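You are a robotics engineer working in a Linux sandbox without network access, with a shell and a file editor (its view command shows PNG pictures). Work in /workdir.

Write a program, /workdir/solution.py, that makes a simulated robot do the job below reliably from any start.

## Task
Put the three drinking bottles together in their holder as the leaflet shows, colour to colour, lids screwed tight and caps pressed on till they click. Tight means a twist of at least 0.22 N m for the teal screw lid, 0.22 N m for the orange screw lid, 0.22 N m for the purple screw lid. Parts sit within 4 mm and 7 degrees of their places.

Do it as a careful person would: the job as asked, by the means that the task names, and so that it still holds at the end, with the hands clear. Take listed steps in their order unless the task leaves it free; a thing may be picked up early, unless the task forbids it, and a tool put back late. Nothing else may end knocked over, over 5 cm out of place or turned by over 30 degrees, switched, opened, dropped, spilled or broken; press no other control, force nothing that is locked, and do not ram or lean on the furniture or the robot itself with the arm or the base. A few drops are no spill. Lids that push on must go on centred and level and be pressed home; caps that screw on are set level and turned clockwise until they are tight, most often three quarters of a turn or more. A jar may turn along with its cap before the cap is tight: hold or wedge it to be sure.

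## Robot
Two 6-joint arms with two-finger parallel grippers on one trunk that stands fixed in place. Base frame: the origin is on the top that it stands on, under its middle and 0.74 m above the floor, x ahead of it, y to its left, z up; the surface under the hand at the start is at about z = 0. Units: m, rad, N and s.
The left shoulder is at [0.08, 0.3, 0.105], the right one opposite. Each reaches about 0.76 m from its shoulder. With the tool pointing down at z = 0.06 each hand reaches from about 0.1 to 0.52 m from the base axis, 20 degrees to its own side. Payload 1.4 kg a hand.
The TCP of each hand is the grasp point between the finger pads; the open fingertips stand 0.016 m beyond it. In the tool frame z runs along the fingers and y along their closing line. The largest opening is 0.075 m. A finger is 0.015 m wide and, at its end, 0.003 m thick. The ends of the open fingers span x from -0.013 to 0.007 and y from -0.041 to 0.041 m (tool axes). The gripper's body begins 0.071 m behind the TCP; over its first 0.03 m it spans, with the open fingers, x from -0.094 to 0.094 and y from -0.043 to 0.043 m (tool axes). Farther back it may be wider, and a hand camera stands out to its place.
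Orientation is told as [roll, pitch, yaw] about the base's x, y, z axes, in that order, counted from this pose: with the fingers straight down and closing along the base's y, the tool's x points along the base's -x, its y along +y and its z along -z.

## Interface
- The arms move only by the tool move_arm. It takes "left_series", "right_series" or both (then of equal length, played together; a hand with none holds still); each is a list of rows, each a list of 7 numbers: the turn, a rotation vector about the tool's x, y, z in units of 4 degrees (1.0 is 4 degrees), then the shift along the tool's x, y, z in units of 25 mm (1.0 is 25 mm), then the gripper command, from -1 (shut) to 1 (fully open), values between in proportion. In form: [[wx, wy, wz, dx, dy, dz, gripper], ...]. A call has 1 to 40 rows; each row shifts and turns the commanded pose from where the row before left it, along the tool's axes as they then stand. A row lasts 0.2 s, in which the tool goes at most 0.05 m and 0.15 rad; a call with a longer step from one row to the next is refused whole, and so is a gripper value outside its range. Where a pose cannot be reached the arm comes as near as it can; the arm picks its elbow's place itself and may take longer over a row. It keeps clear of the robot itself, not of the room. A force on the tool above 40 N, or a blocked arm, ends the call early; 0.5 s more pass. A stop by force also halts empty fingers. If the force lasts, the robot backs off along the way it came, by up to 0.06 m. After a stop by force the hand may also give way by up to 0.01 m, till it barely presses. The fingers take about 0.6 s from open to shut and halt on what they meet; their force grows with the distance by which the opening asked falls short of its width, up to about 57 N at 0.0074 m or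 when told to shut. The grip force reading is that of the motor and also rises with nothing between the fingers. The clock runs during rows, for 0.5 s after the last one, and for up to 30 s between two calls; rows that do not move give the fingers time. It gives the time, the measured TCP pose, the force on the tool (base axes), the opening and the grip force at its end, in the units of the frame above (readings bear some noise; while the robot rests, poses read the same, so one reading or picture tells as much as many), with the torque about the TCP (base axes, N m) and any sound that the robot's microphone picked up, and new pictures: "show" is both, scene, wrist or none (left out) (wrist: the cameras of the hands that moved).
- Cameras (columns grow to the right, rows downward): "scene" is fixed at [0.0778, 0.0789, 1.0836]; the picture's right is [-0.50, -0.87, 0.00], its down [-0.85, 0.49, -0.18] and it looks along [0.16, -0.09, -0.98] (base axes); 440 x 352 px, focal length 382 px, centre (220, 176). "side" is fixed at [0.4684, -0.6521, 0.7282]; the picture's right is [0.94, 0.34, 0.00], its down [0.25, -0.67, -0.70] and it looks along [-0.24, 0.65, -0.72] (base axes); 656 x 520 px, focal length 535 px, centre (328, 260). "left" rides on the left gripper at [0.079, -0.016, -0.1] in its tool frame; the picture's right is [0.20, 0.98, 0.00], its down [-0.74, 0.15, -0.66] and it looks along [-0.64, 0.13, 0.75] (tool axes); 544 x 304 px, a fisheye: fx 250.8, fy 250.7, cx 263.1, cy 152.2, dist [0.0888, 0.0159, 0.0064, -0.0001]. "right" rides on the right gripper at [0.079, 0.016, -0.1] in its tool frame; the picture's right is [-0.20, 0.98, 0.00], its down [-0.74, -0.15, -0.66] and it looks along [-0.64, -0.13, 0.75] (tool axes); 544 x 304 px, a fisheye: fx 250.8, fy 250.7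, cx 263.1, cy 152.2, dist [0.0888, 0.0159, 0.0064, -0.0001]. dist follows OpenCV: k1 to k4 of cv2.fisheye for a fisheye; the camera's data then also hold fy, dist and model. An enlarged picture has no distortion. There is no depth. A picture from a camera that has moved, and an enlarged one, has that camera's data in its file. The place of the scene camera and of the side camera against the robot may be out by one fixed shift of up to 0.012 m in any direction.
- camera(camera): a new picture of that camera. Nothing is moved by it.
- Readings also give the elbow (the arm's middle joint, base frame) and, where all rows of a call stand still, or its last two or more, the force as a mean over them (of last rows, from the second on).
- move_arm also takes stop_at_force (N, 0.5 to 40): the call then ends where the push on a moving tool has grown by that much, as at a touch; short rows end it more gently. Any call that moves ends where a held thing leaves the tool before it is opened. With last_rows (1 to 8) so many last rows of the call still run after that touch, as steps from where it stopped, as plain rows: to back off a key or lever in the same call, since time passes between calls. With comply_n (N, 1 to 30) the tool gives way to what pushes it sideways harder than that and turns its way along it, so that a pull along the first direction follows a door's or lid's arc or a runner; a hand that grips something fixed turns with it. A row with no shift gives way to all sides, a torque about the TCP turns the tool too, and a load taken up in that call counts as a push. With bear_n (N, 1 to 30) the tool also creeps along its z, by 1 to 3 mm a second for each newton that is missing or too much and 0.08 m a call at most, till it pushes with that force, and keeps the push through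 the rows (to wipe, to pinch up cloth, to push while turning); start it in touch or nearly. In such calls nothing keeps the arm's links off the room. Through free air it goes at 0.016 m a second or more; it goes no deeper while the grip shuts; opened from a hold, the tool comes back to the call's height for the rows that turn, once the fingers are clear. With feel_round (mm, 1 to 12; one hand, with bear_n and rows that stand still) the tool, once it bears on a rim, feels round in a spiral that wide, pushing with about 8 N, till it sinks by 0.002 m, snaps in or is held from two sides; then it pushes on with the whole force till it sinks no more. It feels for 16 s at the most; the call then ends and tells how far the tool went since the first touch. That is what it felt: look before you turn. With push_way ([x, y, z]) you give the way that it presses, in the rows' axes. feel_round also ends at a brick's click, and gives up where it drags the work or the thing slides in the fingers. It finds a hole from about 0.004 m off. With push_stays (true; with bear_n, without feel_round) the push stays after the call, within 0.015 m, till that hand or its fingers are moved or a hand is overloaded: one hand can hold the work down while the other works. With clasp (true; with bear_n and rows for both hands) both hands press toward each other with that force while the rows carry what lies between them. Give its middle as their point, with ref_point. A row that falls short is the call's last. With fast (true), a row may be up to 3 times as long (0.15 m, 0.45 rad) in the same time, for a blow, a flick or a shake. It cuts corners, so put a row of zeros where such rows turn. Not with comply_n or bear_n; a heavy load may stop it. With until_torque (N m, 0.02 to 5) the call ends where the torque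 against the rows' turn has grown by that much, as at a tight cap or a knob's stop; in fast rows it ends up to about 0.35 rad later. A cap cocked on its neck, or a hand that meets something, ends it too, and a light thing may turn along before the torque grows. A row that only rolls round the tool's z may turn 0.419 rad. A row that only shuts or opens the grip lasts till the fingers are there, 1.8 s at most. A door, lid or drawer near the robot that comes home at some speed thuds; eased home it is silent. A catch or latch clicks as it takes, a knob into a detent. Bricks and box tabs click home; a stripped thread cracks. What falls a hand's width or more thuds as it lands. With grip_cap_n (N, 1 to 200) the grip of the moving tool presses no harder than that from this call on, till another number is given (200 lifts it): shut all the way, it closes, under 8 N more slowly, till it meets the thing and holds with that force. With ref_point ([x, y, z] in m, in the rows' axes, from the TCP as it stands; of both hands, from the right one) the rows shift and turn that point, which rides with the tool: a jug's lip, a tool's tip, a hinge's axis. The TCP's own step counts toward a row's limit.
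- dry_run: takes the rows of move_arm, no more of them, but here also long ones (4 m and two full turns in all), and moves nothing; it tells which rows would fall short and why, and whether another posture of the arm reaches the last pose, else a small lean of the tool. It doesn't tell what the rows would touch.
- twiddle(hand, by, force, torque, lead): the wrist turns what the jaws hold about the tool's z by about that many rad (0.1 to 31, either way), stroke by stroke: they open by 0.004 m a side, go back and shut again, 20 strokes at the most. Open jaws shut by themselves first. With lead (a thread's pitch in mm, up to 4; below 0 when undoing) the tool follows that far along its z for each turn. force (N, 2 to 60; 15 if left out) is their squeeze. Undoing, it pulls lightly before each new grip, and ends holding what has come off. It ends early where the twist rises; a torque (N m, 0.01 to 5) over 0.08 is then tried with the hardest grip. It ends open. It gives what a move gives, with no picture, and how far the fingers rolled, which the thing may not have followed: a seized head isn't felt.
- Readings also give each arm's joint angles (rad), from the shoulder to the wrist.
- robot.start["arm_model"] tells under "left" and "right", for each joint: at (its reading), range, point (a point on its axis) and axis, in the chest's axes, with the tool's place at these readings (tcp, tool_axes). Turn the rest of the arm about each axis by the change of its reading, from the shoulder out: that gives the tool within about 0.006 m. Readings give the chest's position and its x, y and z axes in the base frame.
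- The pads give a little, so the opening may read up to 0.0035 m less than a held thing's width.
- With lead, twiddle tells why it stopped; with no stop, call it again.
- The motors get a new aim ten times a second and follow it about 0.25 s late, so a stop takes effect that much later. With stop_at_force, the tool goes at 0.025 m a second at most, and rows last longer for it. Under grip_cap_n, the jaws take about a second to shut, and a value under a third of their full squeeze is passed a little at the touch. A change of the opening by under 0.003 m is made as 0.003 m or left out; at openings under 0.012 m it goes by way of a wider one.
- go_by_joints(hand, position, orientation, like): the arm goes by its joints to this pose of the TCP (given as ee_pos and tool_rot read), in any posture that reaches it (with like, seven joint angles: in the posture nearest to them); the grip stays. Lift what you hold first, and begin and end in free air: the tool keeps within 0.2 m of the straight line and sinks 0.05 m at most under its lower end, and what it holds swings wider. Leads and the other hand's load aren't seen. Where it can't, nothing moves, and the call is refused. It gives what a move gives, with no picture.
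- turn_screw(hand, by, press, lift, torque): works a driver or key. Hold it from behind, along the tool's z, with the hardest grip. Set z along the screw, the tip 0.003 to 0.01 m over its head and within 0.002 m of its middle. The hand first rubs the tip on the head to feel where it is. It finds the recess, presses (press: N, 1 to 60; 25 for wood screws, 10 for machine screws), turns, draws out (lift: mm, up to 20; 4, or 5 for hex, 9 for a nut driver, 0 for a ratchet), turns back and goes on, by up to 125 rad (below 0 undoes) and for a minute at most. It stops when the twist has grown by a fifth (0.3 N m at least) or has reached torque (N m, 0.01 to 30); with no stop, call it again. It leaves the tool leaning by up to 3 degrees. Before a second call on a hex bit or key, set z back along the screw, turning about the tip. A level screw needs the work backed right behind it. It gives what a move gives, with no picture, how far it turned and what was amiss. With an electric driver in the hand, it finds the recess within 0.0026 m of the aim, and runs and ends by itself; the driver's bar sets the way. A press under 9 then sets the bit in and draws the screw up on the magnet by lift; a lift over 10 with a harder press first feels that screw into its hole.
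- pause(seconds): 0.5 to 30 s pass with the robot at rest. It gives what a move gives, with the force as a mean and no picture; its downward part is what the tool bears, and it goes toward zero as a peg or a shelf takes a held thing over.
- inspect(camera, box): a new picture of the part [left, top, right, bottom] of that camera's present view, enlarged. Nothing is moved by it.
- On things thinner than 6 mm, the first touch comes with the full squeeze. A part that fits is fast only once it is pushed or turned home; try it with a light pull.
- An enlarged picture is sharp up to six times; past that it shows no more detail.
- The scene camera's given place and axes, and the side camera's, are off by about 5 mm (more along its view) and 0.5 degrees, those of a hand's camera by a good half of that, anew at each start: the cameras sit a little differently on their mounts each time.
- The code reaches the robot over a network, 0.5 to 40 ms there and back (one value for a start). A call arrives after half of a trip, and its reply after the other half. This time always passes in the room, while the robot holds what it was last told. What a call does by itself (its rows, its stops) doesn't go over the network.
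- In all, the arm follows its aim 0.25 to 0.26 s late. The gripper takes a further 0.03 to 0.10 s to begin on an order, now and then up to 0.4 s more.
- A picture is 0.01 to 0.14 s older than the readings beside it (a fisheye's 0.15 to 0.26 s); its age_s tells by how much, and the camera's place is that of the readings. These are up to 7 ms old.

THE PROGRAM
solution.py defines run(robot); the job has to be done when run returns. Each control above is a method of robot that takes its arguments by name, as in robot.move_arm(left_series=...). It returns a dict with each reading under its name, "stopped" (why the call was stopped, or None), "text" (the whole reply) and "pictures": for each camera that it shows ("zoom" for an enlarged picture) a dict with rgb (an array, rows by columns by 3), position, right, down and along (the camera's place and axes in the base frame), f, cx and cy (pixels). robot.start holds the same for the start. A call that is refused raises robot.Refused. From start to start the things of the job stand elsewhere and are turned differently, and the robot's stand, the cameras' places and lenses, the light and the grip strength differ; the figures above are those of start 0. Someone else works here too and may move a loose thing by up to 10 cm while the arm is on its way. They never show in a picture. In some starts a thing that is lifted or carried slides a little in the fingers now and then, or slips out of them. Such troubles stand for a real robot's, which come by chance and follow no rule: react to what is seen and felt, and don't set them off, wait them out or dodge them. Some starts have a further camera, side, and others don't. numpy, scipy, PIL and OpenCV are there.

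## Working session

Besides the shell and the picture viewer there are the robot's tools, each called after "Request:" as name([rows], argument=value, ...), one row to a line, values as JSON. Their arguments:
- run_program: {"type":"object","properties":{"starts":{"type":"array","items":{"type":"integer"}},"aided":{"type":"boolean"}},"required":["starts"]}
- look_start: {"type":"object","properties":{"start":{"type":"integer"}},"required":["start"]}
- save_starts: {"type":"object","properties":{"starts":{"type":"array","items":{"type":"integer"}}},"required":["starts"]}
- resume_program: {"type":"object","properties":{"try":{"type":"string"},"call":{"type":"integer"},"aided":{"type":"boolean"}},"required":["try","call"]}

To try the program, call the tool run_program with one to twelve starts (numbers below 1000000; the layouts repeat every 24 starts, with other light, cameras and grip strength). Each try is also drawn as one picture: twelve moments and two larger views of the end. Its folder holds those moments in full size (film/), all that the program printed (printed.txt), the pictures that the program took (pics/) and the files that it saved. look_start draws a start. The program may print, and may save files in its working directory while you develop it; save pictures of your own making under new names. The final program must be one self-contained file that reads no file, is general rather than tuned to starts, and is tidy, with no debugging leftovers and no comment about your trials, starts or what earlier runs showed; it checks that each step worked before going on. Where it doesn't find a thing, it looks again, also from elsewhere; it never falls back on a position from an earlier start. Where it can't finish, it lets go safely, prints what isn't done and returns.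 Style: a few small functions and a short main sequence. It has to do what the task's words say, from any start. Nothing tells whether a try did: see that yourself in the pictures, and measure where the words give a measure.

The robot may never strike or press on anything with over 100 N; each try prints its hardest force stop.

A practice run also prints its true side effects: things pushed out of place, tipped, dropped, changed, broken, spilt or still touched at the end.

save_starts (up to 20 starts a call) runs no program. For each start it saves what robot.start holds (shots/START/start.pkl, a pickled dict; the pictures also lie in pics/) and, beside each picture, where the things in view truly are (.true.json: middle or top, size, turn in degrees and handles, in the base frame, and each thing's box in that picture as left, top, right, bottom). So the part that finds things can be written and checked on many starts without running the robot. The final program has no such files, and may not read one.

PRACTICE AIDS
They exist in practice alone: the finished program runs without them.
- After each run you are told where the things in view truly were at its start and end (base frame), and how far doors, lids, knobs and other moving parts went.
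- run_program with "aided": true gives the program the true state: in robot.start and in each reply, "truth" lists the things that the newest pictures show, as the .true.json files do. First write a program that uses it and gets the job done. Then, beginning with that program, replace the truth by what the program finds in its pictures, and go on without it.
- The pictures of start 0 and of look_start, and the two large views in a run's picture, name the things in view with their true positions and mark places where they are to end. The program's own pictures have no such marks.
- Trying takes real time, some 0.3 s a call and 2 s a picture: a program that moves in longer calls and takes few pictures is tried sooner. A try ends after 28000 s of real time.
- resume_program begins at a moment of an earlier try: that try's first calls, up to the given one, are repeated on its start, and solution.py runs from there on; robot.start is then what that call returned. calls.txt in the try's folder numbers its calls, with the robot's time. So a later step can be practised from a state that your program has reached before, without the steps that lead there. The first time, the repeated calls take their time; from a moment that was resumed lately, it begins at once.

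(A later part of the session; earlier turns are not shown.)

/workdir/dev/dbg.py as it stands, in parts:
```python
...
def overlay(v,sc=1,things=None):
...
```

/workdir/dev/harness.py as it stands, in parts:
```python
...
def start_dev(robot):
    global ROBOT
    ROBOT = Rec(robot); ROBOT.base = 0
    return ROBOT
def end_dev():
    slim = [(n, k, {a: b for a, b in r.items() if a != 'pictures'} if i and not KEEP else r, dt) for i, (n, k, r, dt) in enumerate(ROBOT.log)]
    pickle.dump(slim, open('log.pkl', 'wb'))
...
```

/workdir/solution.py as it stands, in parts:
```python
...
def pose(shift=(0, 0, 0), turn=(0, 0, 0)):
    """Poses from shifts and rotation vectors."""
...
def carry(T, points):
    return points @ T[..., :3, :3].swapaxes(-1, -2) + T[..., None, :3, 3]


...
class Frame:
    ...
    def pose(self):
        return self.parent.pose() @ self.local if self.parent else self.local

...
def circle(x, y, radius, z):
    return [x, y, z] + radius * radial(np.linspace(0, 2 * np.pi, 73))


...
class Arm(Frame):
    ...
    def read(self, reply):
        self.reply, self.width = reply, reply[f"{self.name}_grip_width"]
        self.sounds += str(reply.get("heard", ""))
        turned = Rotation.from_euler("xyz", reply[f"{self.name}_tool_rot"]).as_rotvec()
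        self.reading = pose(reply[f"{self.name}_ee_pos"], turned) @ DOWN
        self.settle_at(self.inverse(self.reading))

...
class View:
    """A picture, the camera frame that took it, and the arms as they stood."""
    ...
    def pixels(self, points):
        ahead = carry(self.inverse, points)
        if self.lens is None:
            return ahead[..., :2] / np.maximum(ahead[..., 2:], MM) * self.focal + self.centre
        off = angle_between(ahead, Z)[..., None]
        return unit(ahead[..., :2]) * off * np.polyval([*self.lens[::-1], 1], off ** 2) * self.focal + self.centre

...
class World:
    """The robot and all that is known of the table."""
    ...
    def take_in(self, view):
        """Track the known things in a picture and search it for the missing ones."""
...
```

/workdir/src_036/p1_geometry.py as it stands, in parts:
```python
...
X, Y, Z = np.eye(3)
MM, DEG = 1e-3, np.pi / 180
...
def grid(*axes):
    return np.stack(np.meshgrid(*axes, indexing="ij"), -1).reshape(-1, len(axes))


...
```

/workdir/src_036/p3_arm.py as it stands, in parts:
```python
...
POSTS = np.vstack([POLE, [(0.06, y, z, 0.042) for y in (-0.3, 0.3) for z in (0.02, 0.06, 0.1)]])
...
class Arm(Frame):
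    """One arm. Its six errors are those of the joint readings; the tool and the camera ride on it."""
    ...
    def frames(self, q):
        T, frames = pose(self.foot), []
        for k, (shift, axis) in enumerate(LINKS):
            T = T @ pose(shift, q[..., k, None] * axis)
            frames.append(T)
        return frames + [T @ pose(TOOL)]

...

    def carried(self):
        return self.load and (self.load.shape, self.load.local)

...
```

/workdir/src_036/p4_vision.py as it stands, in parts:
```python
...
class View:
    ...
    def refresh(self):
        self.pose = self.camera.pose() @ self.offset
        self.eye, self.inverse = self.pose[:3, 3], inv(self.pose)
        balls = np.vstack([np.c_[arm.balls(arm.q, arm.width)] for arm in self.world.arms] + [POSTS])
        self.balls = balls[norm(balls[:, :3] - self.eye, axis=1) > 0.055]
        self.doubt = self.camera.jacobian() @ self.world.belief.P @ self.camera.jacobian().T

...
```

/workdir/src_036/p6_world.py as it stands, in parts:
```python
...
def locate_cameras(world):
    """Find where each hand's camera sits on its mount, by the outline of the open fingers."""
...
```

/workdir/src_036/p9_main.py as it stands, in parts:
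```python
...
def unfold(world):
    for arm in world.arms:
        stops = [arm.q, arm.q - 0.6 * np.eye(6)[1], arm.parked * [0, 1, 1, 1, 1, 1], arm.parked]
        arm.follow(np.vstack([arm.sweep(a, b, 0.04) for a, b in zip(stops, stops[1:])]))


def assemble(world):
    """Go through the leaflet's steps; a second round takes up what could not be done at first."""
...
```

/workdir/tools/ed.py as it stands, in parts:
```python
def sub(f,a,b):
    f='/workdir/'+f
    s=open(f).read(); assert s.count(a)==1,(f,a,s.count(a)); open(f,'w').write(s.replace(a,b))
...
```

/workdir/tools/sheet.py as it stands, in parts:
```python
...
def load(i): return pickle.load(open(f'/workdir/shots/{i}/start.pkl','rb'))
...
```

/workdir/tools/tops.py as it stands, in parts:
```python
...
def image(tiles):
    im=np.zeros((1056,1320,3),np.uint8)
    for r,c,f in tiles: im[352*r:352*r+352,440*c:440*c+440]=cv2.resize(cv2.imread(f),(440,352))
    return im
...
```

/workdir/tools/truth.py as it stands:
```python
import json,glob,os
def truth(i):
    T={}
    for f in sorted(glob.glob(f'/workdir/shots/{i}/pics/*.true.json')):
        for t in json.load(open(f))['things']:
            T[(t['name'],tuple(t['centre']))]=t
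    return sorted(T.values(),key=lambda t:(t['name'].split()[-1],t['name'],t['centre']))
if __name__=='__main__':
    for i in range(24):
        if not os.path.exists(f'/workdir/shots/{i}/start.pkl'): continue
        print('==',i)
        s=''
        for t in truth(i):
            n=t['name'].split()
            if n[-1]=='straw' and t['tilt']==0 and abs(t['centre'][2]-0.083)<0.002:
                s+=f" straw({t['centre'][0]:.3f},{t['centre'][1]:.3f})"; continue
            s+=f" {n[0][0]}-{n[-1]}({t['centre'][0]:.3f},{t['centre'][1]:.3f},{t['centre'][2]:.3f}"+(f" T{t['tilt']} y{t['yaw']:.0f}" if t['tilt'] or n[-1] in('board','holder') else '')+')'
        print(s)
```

View /workdir/view/m.png

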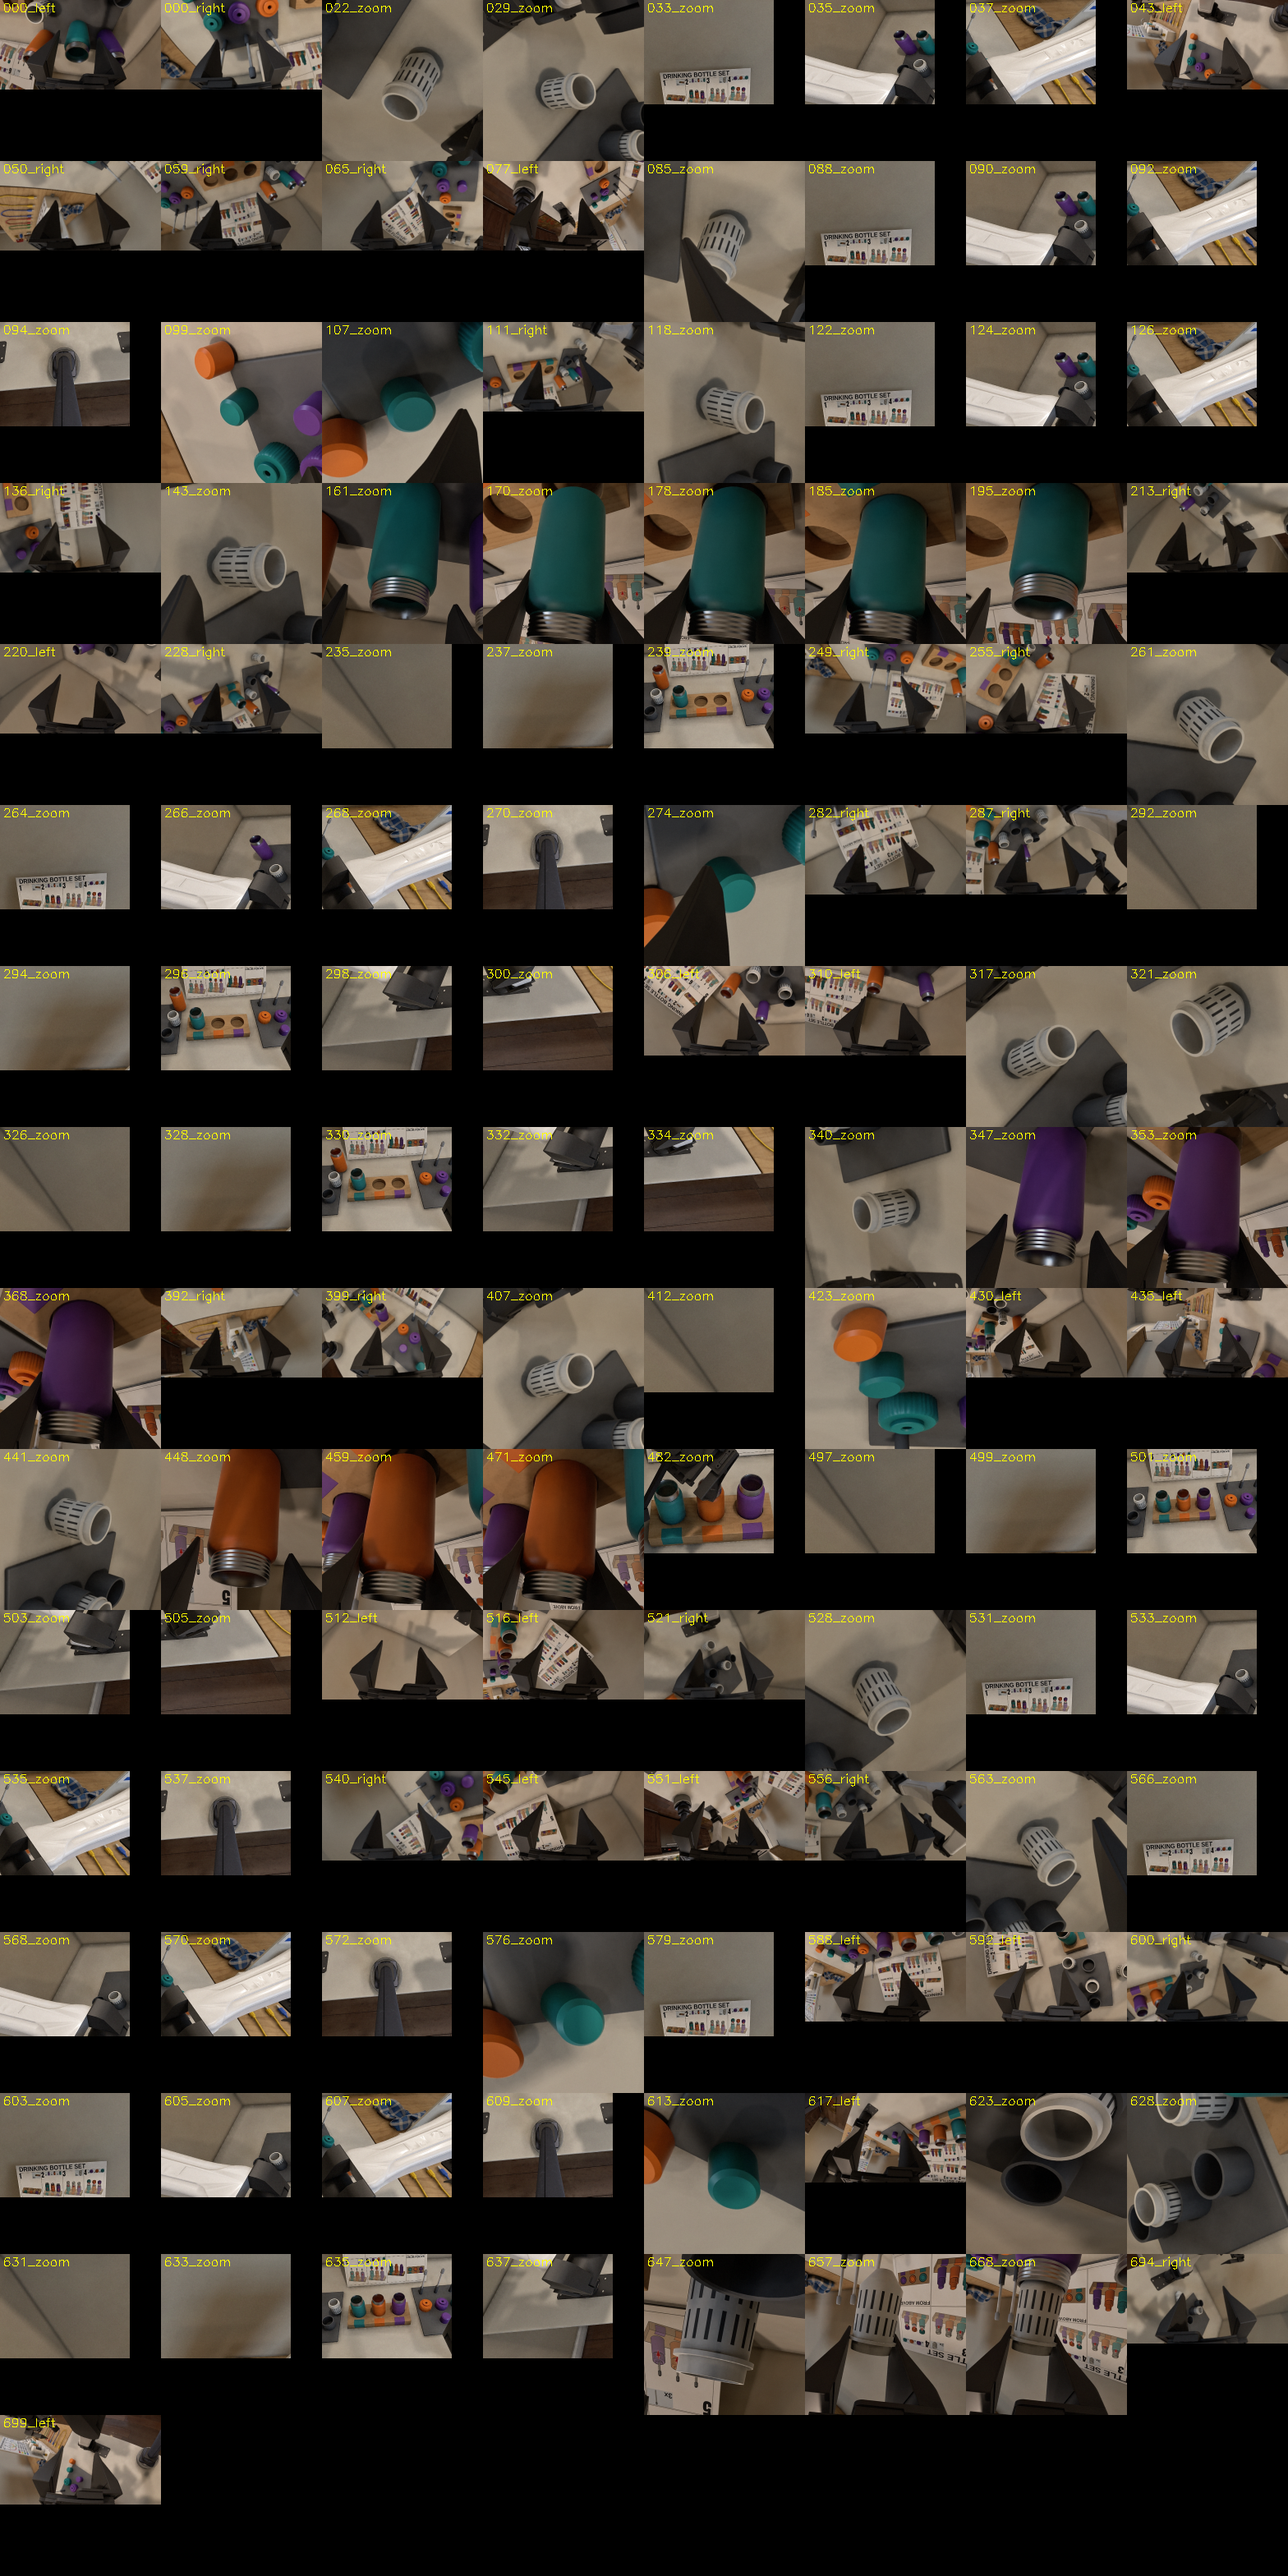

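Request:
save_starts(starts=[77,92,100,101,102,103,104,105,106,107,108,109,110,111,112,113,114,115,116,117])

```text
shots/77: start.pkl, pics/000_scene.true.json, pics/000_right.true.json, pics/000_left.true.json, pics/000_side.true.json
shots/92: start.pkl, pics/000_scene.true.json, pics/000_right.true.json, pics/000_left.true.json, pics/000_side.true.json
shots/100: start.pkl, pics/000_scene.true.json, pics/000_right.true.json, pics/000_left.true.json, pics/000_side.true.json
shots/101: start.pkl, pics/000_scene.true.json, pics/000_right.true.json, pics/000_left.true.json, pics/000_side.true.json
shots/102: start.pkl, pics/000_scene.true.json, pics/000_right.true.json, pics/000_left.true.json, pics/000_side.true.json
shots/103: start.pkl, pics/000_scene.true.json, pics/000_right.true.json, pics/000_left.true.json, pics/000_side.true.json
shots/104: start.pkl, pics/000_scene.true.json, pics/000_right.true.json, pics/000_left.true.json, pics/000_side.true.json
shots/105: start.pkl, pics/000_scene.true.json, pics/000_right.true.json, pics/000_left.true.json, pics/000_side.true.json
shots/106: start.pkl, pics/000_scene.true.json, pics/000_right.true.json, pics/000_left.true.json, pics/000_side.true.json
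shots/107: start.pkl, pics/000_scene.true.json, pics/000_right.true.json, pics/000_left.true.json, pics/000_side.true.json
shots/108: start.pkl, pics/000_scene.true.json, pics/000_right.true.json, pics/000_left.true.json, pics/000_side.true.json
shots/109: start.pkl, pics/000_scene.true.json, pics/000_right.true.json, pics/000_left.true.json, pics/000_side.true.json
shots/110: start.pkl, pics/000_scene.true.json, pics/000_right.true.json, pics/000_left.true.json, pics/000_side.true.json
shots/111: start.pkl, pics/000_scene.true.json, pics/000_right.true.json, pics/000_left.true.json, pics/000_side.true.json
shots/112: start.pkl, pics/000_scene.true.json, pics/000_right.true.json, pics/000_left.true.json, pics/000_side.true.json
shots/113: start.pkl, pics/000_scene.true.json, pics/000_right.true.json, pics/000_left.true.json, pics/000_side.true.json
shots/114: start.pkl, pics/000_scene.true.json, pics/000_right.true.json, pics/000_left.true.json, pics/000_side.true.json
shots/115: start.pkl, pics/000_scene.true.json, pics/000_right.true.json, pics/000_left.true.json, pics/000_side.true.json
shots/116: start.pkl, pics/000_scene.true.json, pics/000_right.true.json, pics/000_left.true.json, pics/000_side.true.json
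shots/117: start.pkl, pics/000_scene.true.json, pics/000_right.true.json, pics/000_left.true.json, pics/000_side.true.json
```

```bash
cd /workdir && cat dev/dbg.py dev/base.py; for s in 77 92 $(seq 100 117); do python -c "
import json,sys;j=json.load(open('shots/$s/pics/000_scene.json'));print($s,j['position'],j['f'])"; done
```

```text
import numpy as np,cv2
def short(t): return (t.colour[0] if t.colour else '')+{'bottle':'B','basket':'K','lid':'L','straw':'S','cap':'C','cup':'U','holder':'H','leaflet':'F','sleeve':'V','next workplace':'N'}[t.kind]
def nearest(t,T):
    c=[np.array(x['centre']) for x in T if x['name'].split()[-1]==t.kind and (not t.colour or x['name'].startswith(t.colour))]
    return min(((t.middle()-x)*1000 for x in c),key=np.linalg.norm) if c else None
def report(w,T):
    s=''
    for t in w.things:
        f=getattr(t,'fit',None)
        if not t.found: s+=f' {short(t)}:--';continue
        e=nearest(t,T)
        if f or e is not None and np.linalg.norm(e)>15: s+=f' {short(t)}:'+(f'{f.quality*100:.0f}' if f else '')+('' if e is None else f'/{np.linalg.norm(e):.0f}')
    return s
def overlay(v,sc=1,things=None):
    im=cv2.resize(v.rgb[:,:,::-1],None,fx=sc,fy=sc,interpolation=cv2.INTER_CUBIC)
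    for t in things or v.world.things:
        if not t.found: continue
        P,u,n,g,seen=v.outline(t,t.pose(),max(.001,5/sc*v.pixel_size(t.middle())))
        for p in u[seen]: cv2.circle(im,tuple(((p+.5)*sc*16-8).astype(int)),13,(0,0,255) if t.colour!='orange' else (255,0,0),-1,cv2.LINE_AA,4)
        if seen.any(): cv2.putText(im,short(t),tuple((u[seen].min(0)*sc).astype(int)),0,.45,(0,255,255),1)
    return im
import numpy as np, cv2, time, pickle, os
from scipy.spatial.transform import Rotation as Rot
np.set_printoptions(precision=4,suppress=True,linewidth=200)
DOWN=np.diag([-1.,1,-1])
def rv(v): return Rot.from_rotvec(v).as_matrix()
def vr(R): return Rot.from_matrix(R).as_rotvec()
def rpy2R(a): return Rot.from_euler('xyz',a).as_matrix()@DOWN
def R2rpy(R): return Rot.from_matrix(R@DOWN).as_euler('xyz')
class Rec:
    def __init__(s,robot):
        s.r=robot; s.start=robot.start; s.log=[('start',{},robot.start,0)]; s.Refused=robot.Refused; s.last=dict(robot.start)
    def __getattr__(s,n):
        def f(**k):
            t=time.time(); r=getattr(s.r,n)(**k); s.log.append((n,k,dict(r,pictures=bool(r.get('pictures'))),time.time()-t))
            return r
        return f
    def save(s): pickle.dump(s.log,open('log.pkl','wb'))
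def meas(r,h): return np.array(r[h+'_ee_pos']),rpy2R(r[h+'_tool_rot'])
def rows(p0,R0,p1,R1,g,step=0.03,turn=0.12):
    w=vr(R0.T@R1); n=max(1,int(np.ceil(max(np.linalg.norm(p1-p0)/step,np.linalg.norm(w)/turn))))
    out=[];R=R0
    for i in range(n):
        out.append([*(w/n/np.radians(4)),*(R.T@(p1-p0)/n/0.025),g]); R=R@rv(w/n)
    return [[float(x) for x in r] for r in out]
class Arm:
    def __init__(s,robot,h):
        s.r=robot;s.h=h;s.p,s.R=meas(robot.start,h);s.g=1
    def go(s,p=None,R=None,g=None,still=0,step=0.03,quiet=False,**k):
        p=s.p if p is None else np.array(p,float);R=s.R if R is None else R
        if g is not None:s.g=g
        rr=rows(s.p,s.R,p,R,s.g,step)+[[0,0,0,0,0,0,s.g]]*still
        while rr:
            r=s.r.move_arm(**{s.h+'_series':rr[:40]},**k); rr=rr[40:]
        s.p,s.R=p,R
        mp,mR=meas(r,s.h)
        if not quiet: print(s.h,'t',r['clock'],'cmd',p,'err',(mp-p)*1000,np.degrees(vr(mR@R.T)).round(2),'F',r[s.h+'_wrist_force'],'w',r[s.h+'_grip_width'],r['stopped'],round(s.r.log[-1][3],2))
        return r
def pitchyaw(pitch,yaw,roll=0):
    return rv([0,0,np.radians(yaw)])@rv([0,-np.radians(pitch),0])@DOWN@rv([0,0,np.radians(roll)])
77 [-0.0765, -0.0062, 0.625] 183.8
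92 [0.031, 0.1254, 1.0426] 362.1
100 [0.3139, -0.0149, 1.1225] 296.1
101 [0.4912, 0.2086, 1.0451] 376.2
102 [0.4764, -0.1498, 1.0976] 383.7
103 [0.0371, 0.1678, 1.096] 359.5
104 [0.321, 0.1692, 1.1074] 292.2
105 [-0.0411, 0.0528, 1.0414] 378.2
106 [-0.0847, 0.0236, 0.6196] 225.6
107 [0.1064, 0.1052, 1.0974] 390.0
108 [0.1184, -0.1092, 1.054] 361.7
109 [0.1121, 0.2126, 1.0273] 364.7
110 [0.1494, 0.2676, 1.1354] 357.3
111 [0.1842, -0.0918, 1.0772] 404.0
112 [-0.1082, 0.2625, 1.4301] 483.6
113 [0.3871, -0.2014, 1.0971] 282.1
114 [0.0414, 0.3846, 1.0837] 403.5
115 [0.2555, 0.3838, 1.488] 382.7
116 [0.4663, 0.0349, 1.0742] 344.3
117 [0.0899, 0.1714, 1.0554] 408.5
```

```bash
cd /workdir && cmp solution.py final_036.py && diff -r src src_036 && cat > dev/x13.py <<'E'
exec(open('/workdir/dev/load.py').read())
from tops import image
import glob
run,start=sys.argv[1],sys.argv[2]
class R(_R): pass
ROBOT=R(); ROBOT.start=pickle.load(open(f'/workdir/shots/{start}/start.pkl','rb'))
w=World(ROBOT)
for a in w.arms: a.q=a.parked
s=ROBOT.start['pictures']['scene']
fs=sorted(glob.glob(f'/workdir/runs/{run}/pics/*_zoom.png'),key=lambda f:int(os.path.basename(f).split('_')[0]))[:9]
rgb=image([(k//3,k%3,f) for k,f in enumerate(fs)])[...,::-1].copy()
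v=View(w,{'rgb':rgb,**{k:3*s[k] for k in ('f','cx','cy')}},w.scene,pose())
w.take_in(v)
im=overlay(v,1)
for *c,r in v.balls:
    z=carry(v.inverse,np.array([c]))[0,2]
    if z>0.05: cv2.circle(im,v.pixels(np.array([c]))[0].astype(int),int(r*v.focal[0]/z),(0,255,0),1)
cv2.imwrite('/workdir/view/m.png',im)
E
OMP_NUM_THREADS=1 python dev/x13.py 036_start77 77
```

```text
      see scene 
      found S[ 0.463 -0.292  0.08 ]z1.00 S[ 0.46  -0.216  0.079]z1.00 pL[ 0.375 -0.296  0.022]z1.00 pC[ 0.295 -0.29   0.022]z1.00 pB[0.433 0.385 0.061]z1.00 tB[0.425 0.29  0.061]z1.00 tL[ 0.378 -0.373  0.022]z1.00 H[ 0.335 -0.002  0.017]z1.00 K[0.303 0.29  0.041]z1.00 S[ 0.466 -0.37   0.079]z1.00 U[0.303 0.213 0.025]z1.00 oL[ 0.372 -0.219  0.023]z1.00 K[0.373 0.19  0.041]z1.00 oB[0.478 0.183 0.061]z1.00 lost missing K tC oC
```

View /workdir/view/m.png

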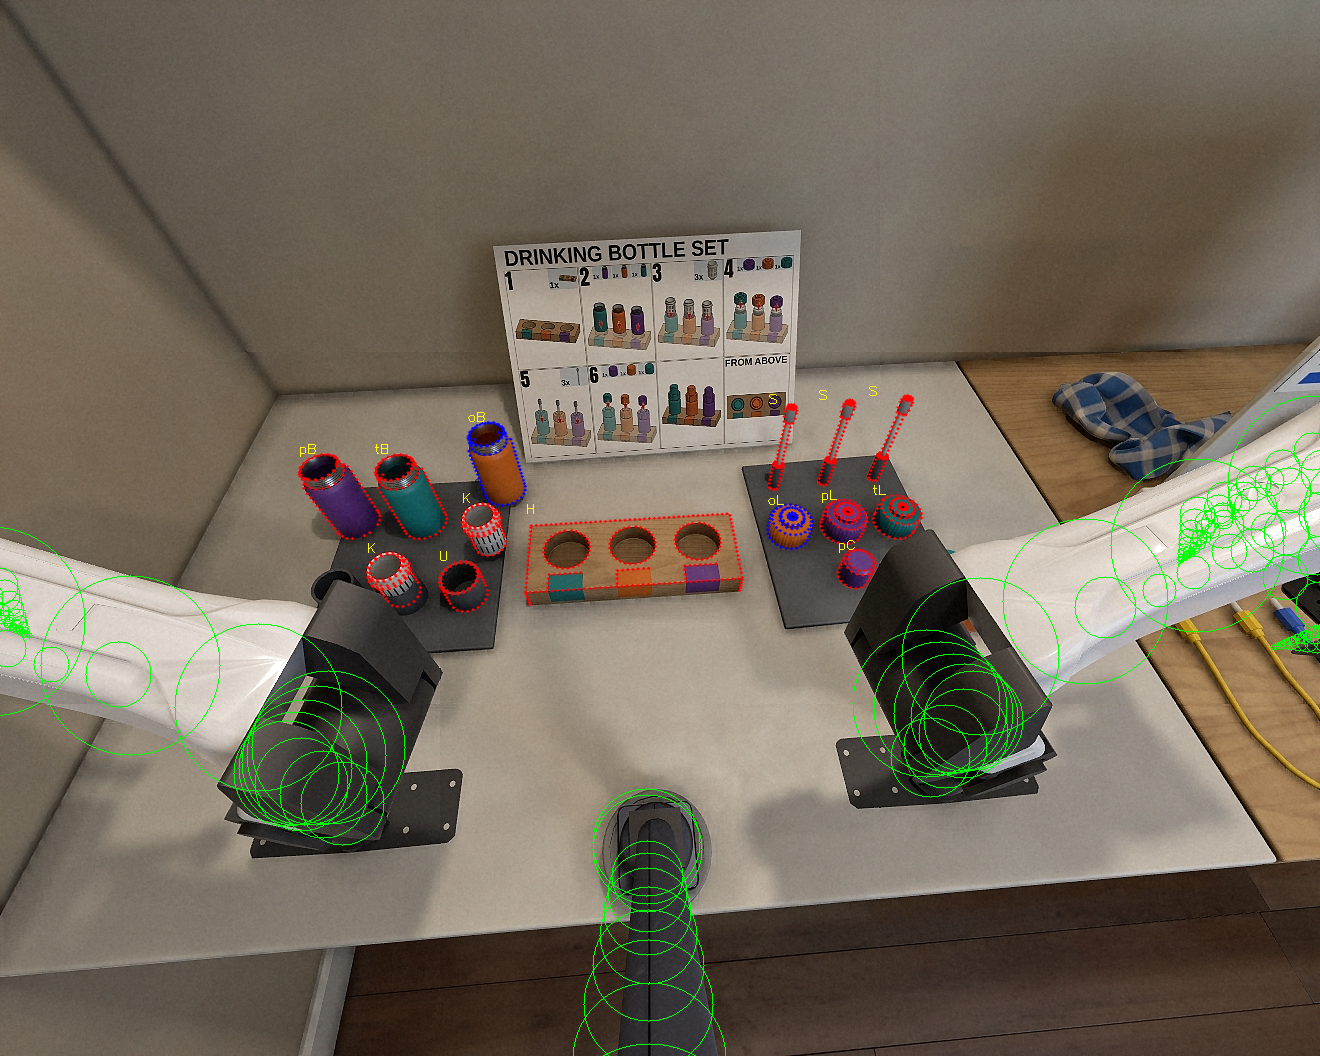

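```bash
cd /workdir && PYTHONPATH=tools python - <<'E'
from ed import *
sub('src/p3_arm.py','''    def carried(self):''','''    def elbow(self):
        """A ball round the elbow's housing, which hides more than the links do."""
        return np.r_[carry(self.frames(self.q + self.offset)[2], -0.025 * X[None])[0], 0.085]

    def carried(self):''')
sub('src/p4_vision.py','''        balls = np.vstack([np.c_[arm.balls(arm.q, arm.width)] for arm in self.world.arms] + [POSTS])
''','''        arms = self.world.arms
        balls = np.vstack([np.c_[arm.balls(arm.q, arm.width)] for arm in arms] + [arm.elbow() for arm in arms] + [POSTS])
''')
E
OMP_NUM_THREADS=1 python dev/x13.py 036_start77 77; cp view/m.png view/a.png;  OMP_NUM_THREADS=1 python dev/x13.py 036_start92 92; cp view/m.png view/b.png; OMP_NUM_THREADS=1 python dev/x13.py 024_start21 21; cp view/m.png view/c.png; python tools/mont.py view/m.png 2 0.7 view/a.png view/b.png view/c.png
```

```text
      see scene 
      found S[ 0.463 -0.292  0.08 ]z1.00 S[ 0.46  -0.216  0.079]z1.00 pL[ 0.375 -0.296  0.022]z1.00 pB[0.433 0.385 0.061]z1.00 tB[0.425 0.29  0.061]z1.00 tL[ 0.378 -0.373  0.022]z1.00 H[ 0.335 -0.002  0.017]z1.00 S[ 0.466 -0.37   0.079]z1.00 U[0.303 0.213 0.025]z1.00 oL[ 0.372 -0.219  0.023]z1.00 K[0.373 0.19  0.041]z1.00 oB[0.478 0.183 0.061]z1.00 lost missing K K tC oC pC
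      see scene 
      found S[ 0.458 -0.258  0.079]z1.00 pL[ 0.372 -0.183  0.022]z1.00 pB[0.478 0.508 0.061]z1.00 tB[0.361 0.494 0.061]z1.00 tL[ 0.372 -0.26   0.022]z1.00 U[0.3   0.399 0.025]z1.00 S[ 0.458 -0.182  0.079]z1.00 K[0.236 0.369 0.041]z1.00 U[0.3   0.475 0.025]z1.00 oB[0.449 0.303 0.061]z1.00 S[ 0.458 -0.106  0.079]z1.00 pC[ 0.217 -0.146  0.028]z0.93 oC[ 0.231 -0.299  0.026]z0.96 H[0.335 0.108 0.017]z1.00 K[0.238 0.296 0.041]z1.00 oL[ 0.393 -0.084  0.023]z1.00 K[0.206 0.502 0.041]z1.00 U[0.301 0.323 0.025]z1.00 lost missing tC
      see scene 
      found S[ 0.474 -0.388  0.08 ]z1.00 S[ 0.475 -0.465  0.079]z1.00 pL[ 0.385 -0.388  0.023]z1.00 pB[0.504 0.307 0.061]z1.00 tB[0.448 0.204 0.062]z1.00 tL[ 0.374 -0.506  0.028]z0.97 U[0.324 0.197 0.026]z1.00 H[ 0.347 -0.093  0.017]z1.00 S[ 0.473 -0.31   0.08 ]z1.00 U[0.328 0.121 0.025]z1.00 oL[ 0.384 -0.31   0.023]z1.00 U[0.321 0.274 0.026]z1.00 K[0.377 0.11  0.042]z1.00 oB[0.598 0.19  0.033]z0.02 lost missing K K tC oC pC
```

View /workdir/view/m.png

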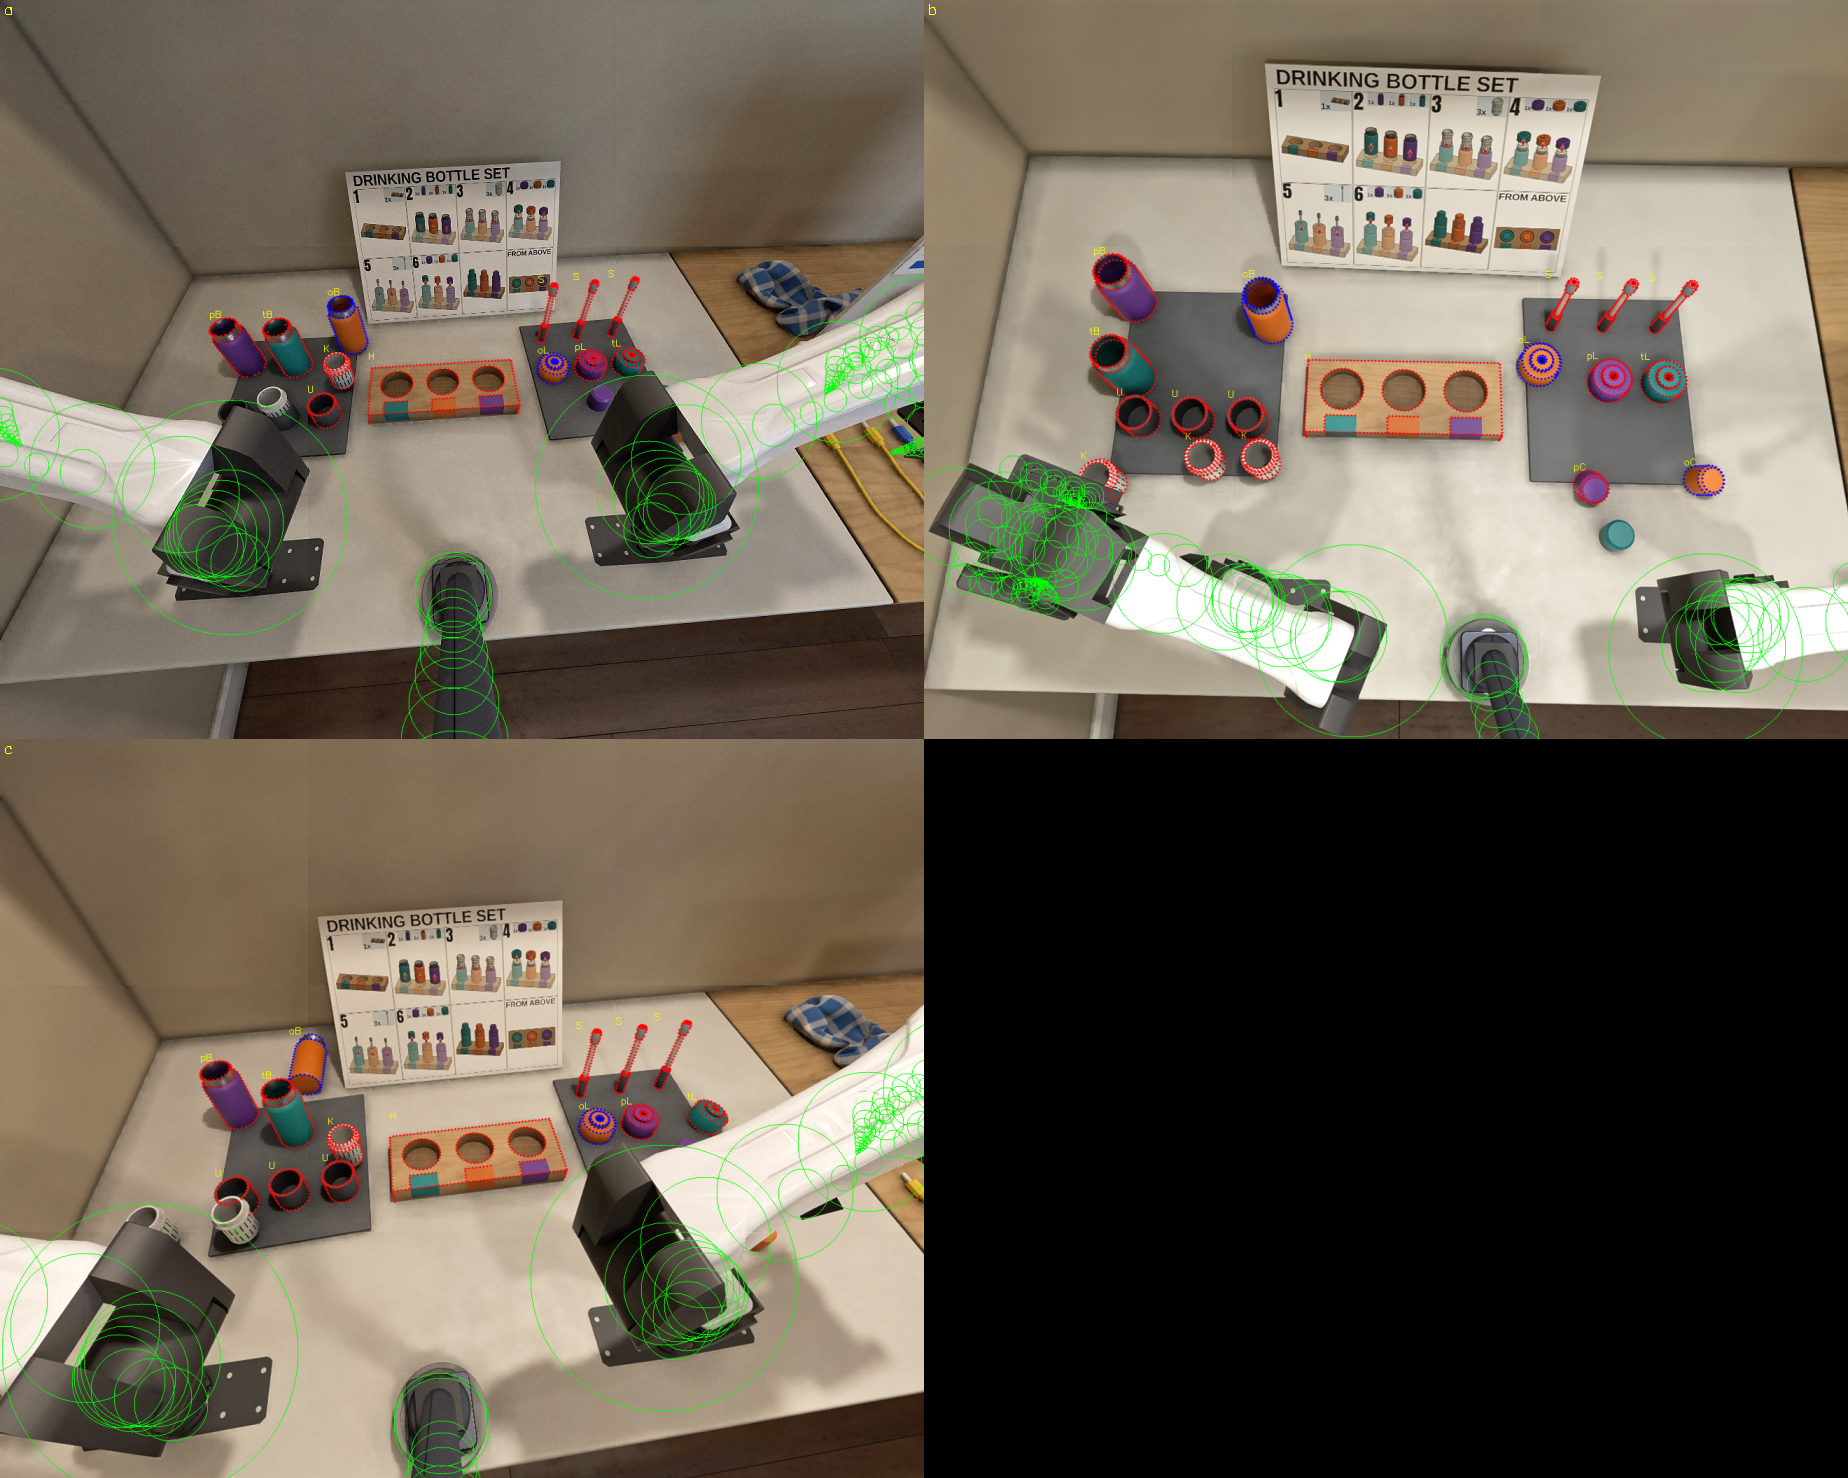

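```bash
cd /workdir && PYTHONPATH=tools python - <<'E'
from ed import *
sub('src/p3_arm.py','''    def elbow(self):
        """A ball round the elbow's housing, which hides more than the links do."""
        return np.r_[carry(self.frames(self.q + self.offset)[2], -0.025 * X[None])[0], 0.085]
''','''    def screen(self):
        """Balls for all that the arm hides as it stands, with the wide housing of its elbow."""
        housing = carry(self.frames(self.q + self.offset)[2], grid([-55], (-38, 38), (-5, 45)) * MM)
        return np.vstack([np.c_[self.balls(self.q, self.width)], np.c_[housing, np.full(4, 0.04)]])
''')
sub('src/p4_vision.py','''        arms = self.world.arms
        balls = np.vstack([np.c_[arm.balls(arm.q, arm.width)] for arm in arms] + [arm.elbow() for arm in arms] + [POSTS])
''','''        balls = np.vstack([arm.screen() for arm in self.world.arms] + [POSTS])
''')
E
export OMP_NUM_THREADS=1; python dev/x13.py 036_start77 77; cp view/m.png view/a.png;  python dev/x13.py 036_start92 92; cp view/m.png view/b.png; python dev/x13.py 024_start21 21; cp view/m.png view/c.png; python tools/mont.py view/m.png 2 0.7 view/a.png view/b.png view/c.png
```

```text
      see scene 
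      found S[ 0.46  -0.216  0.079]z1.00 S[ 0.463 -0.292  0.08 ]z1.00 pL[ 0.375 -0.296  0.022]z1.00 tL[ 0.378 -0.373  0.023]z1.00 tB[0.425 0.29  0.061]z1.00 K[0.373 0.19  0.041]z1.00 H[ 0.335 -0.002  0.017]z1.00 S[ 0.466 -0.37   0.079]z1.00 U[0.303 0.213 0.025]z1.00 oL[ 0.372 -0.219  0.023]z1.00 pB[0.433 0.385 0.061]z1.00 oB[0.478 0.183 0.061]z1.00 lost missing K K tC oC pC
      see scene 
      found S[ 0.458 -0.258  0.079]z1.00 pL[ 0.372 -0.183  0.022]z1.00 tL[ 0.372 -0.26   0.022]z1.00 tB[0.361 0.494 0.061]z1.00 U[0.3   0.399 0.025]z1.00 S[ 0.458 -0.182  0.079]z1.00 pB[0.478 0.508 0.061]z1.00 U[0.3   0.475 0.025]z1.00 oB[0.449 0.303 0.061]z1.00 S[ 0.458 -0.106  0.079]z1.00 pC[ 0.217 -0.146  0.028]z0.93 oC[ 0.231 -0.299  0.026]z0.96 K[0.236 0.369 0.041]z1.00 H[0.335 0.108 0.017]z1.00 K[0.238 0.296 0.041]z1.00 oL[ 0.393 -0.084  0.023]z1.00 K[0.206 0.502 0.041]z1.00 U[0.301 0.323 0.025]z1.00 lost missing tC
      see scene 
      found S[ 0.474 -0.388  0.079]z1.00 S[ 0.475 -0.465  0.079]z1.00 pL[ 0.385 -0.388  0.023]z1.00 tL[ 0.374 -0.505  0.028]z0.97 tB[0.448 0.204 0.062]z1.00 U[0.324 0.197 0.026]z1.00 K[0.377 0.11  0.042]z1.00 H[ 0.347 -0.093  0.017]z1.00 S[ 0.473 -0.31   0.08 ]z1.00 U[0.328 0.121 0.025]z1.00 oL[ 0.384 -0.31   0.023]z1.00 U[0.321 0.274 0.026]z1.00 pB[0.504 0.307 0.061]z1.00 oB[0.598 0.19  0.033]z0.02 lost missing K K tC oC pC
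```

View /workdir/view/m.png

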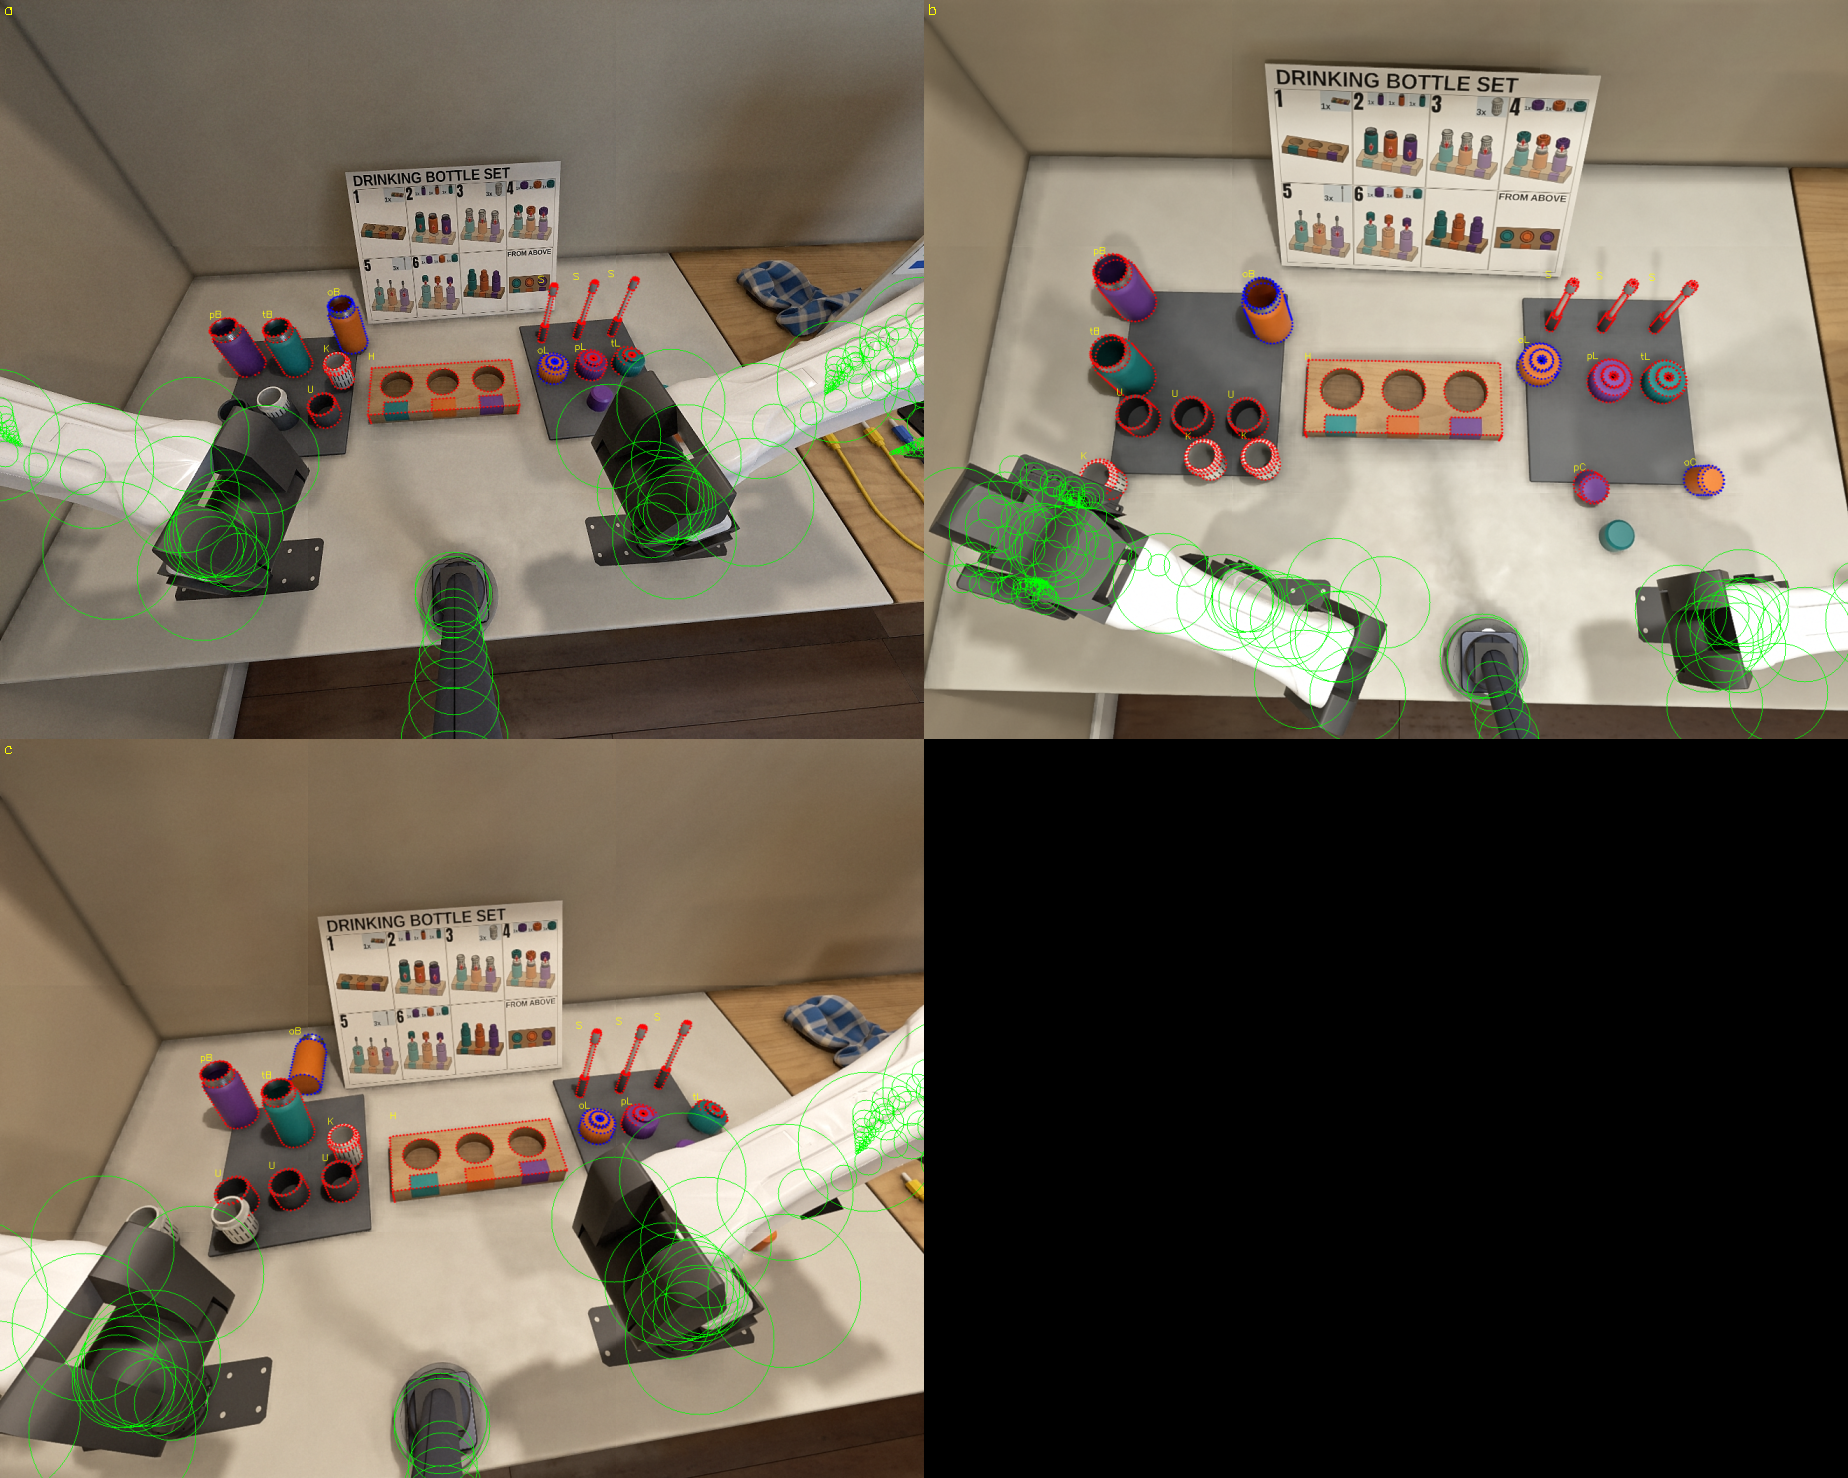

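```bash
cd /workdir && sed -i 's/grid(\[-55\], (-38, 38), (-5, 45)) \* MM)/grid([-55], (-32, 32), (0, 45)) * MM)/; s/np.full(4, 0.04)/np.full(4, 0.038)/' src/p3_arm.py && cat > dev/short.py <<'E'
def run(robot):
    robot = start_dev(robot)
    if robot.start["pictures"]["scene"]["position"][2] > 0.9:
        Arm.screen = lambda self: np.c_[self.balls(self.q, self.width)]
    _note = note
    def limited(*a):
        _note(*a)
        if a[0] == 'checkpoint' and len(ROBOT.log) > 470: raise SystemError('enough')
    globals()['note'] = limited
    try:
        world = World(robot)
        locate_cameras(world)
        unfold(world)
        assemble(world)
    except SystemError as e:
        print(e)
    finally:
        end_dev()
E
tools/build.sh dev/short.py && rm -rf src_037 && cp -r src src_037
```

```text
(no output)
```

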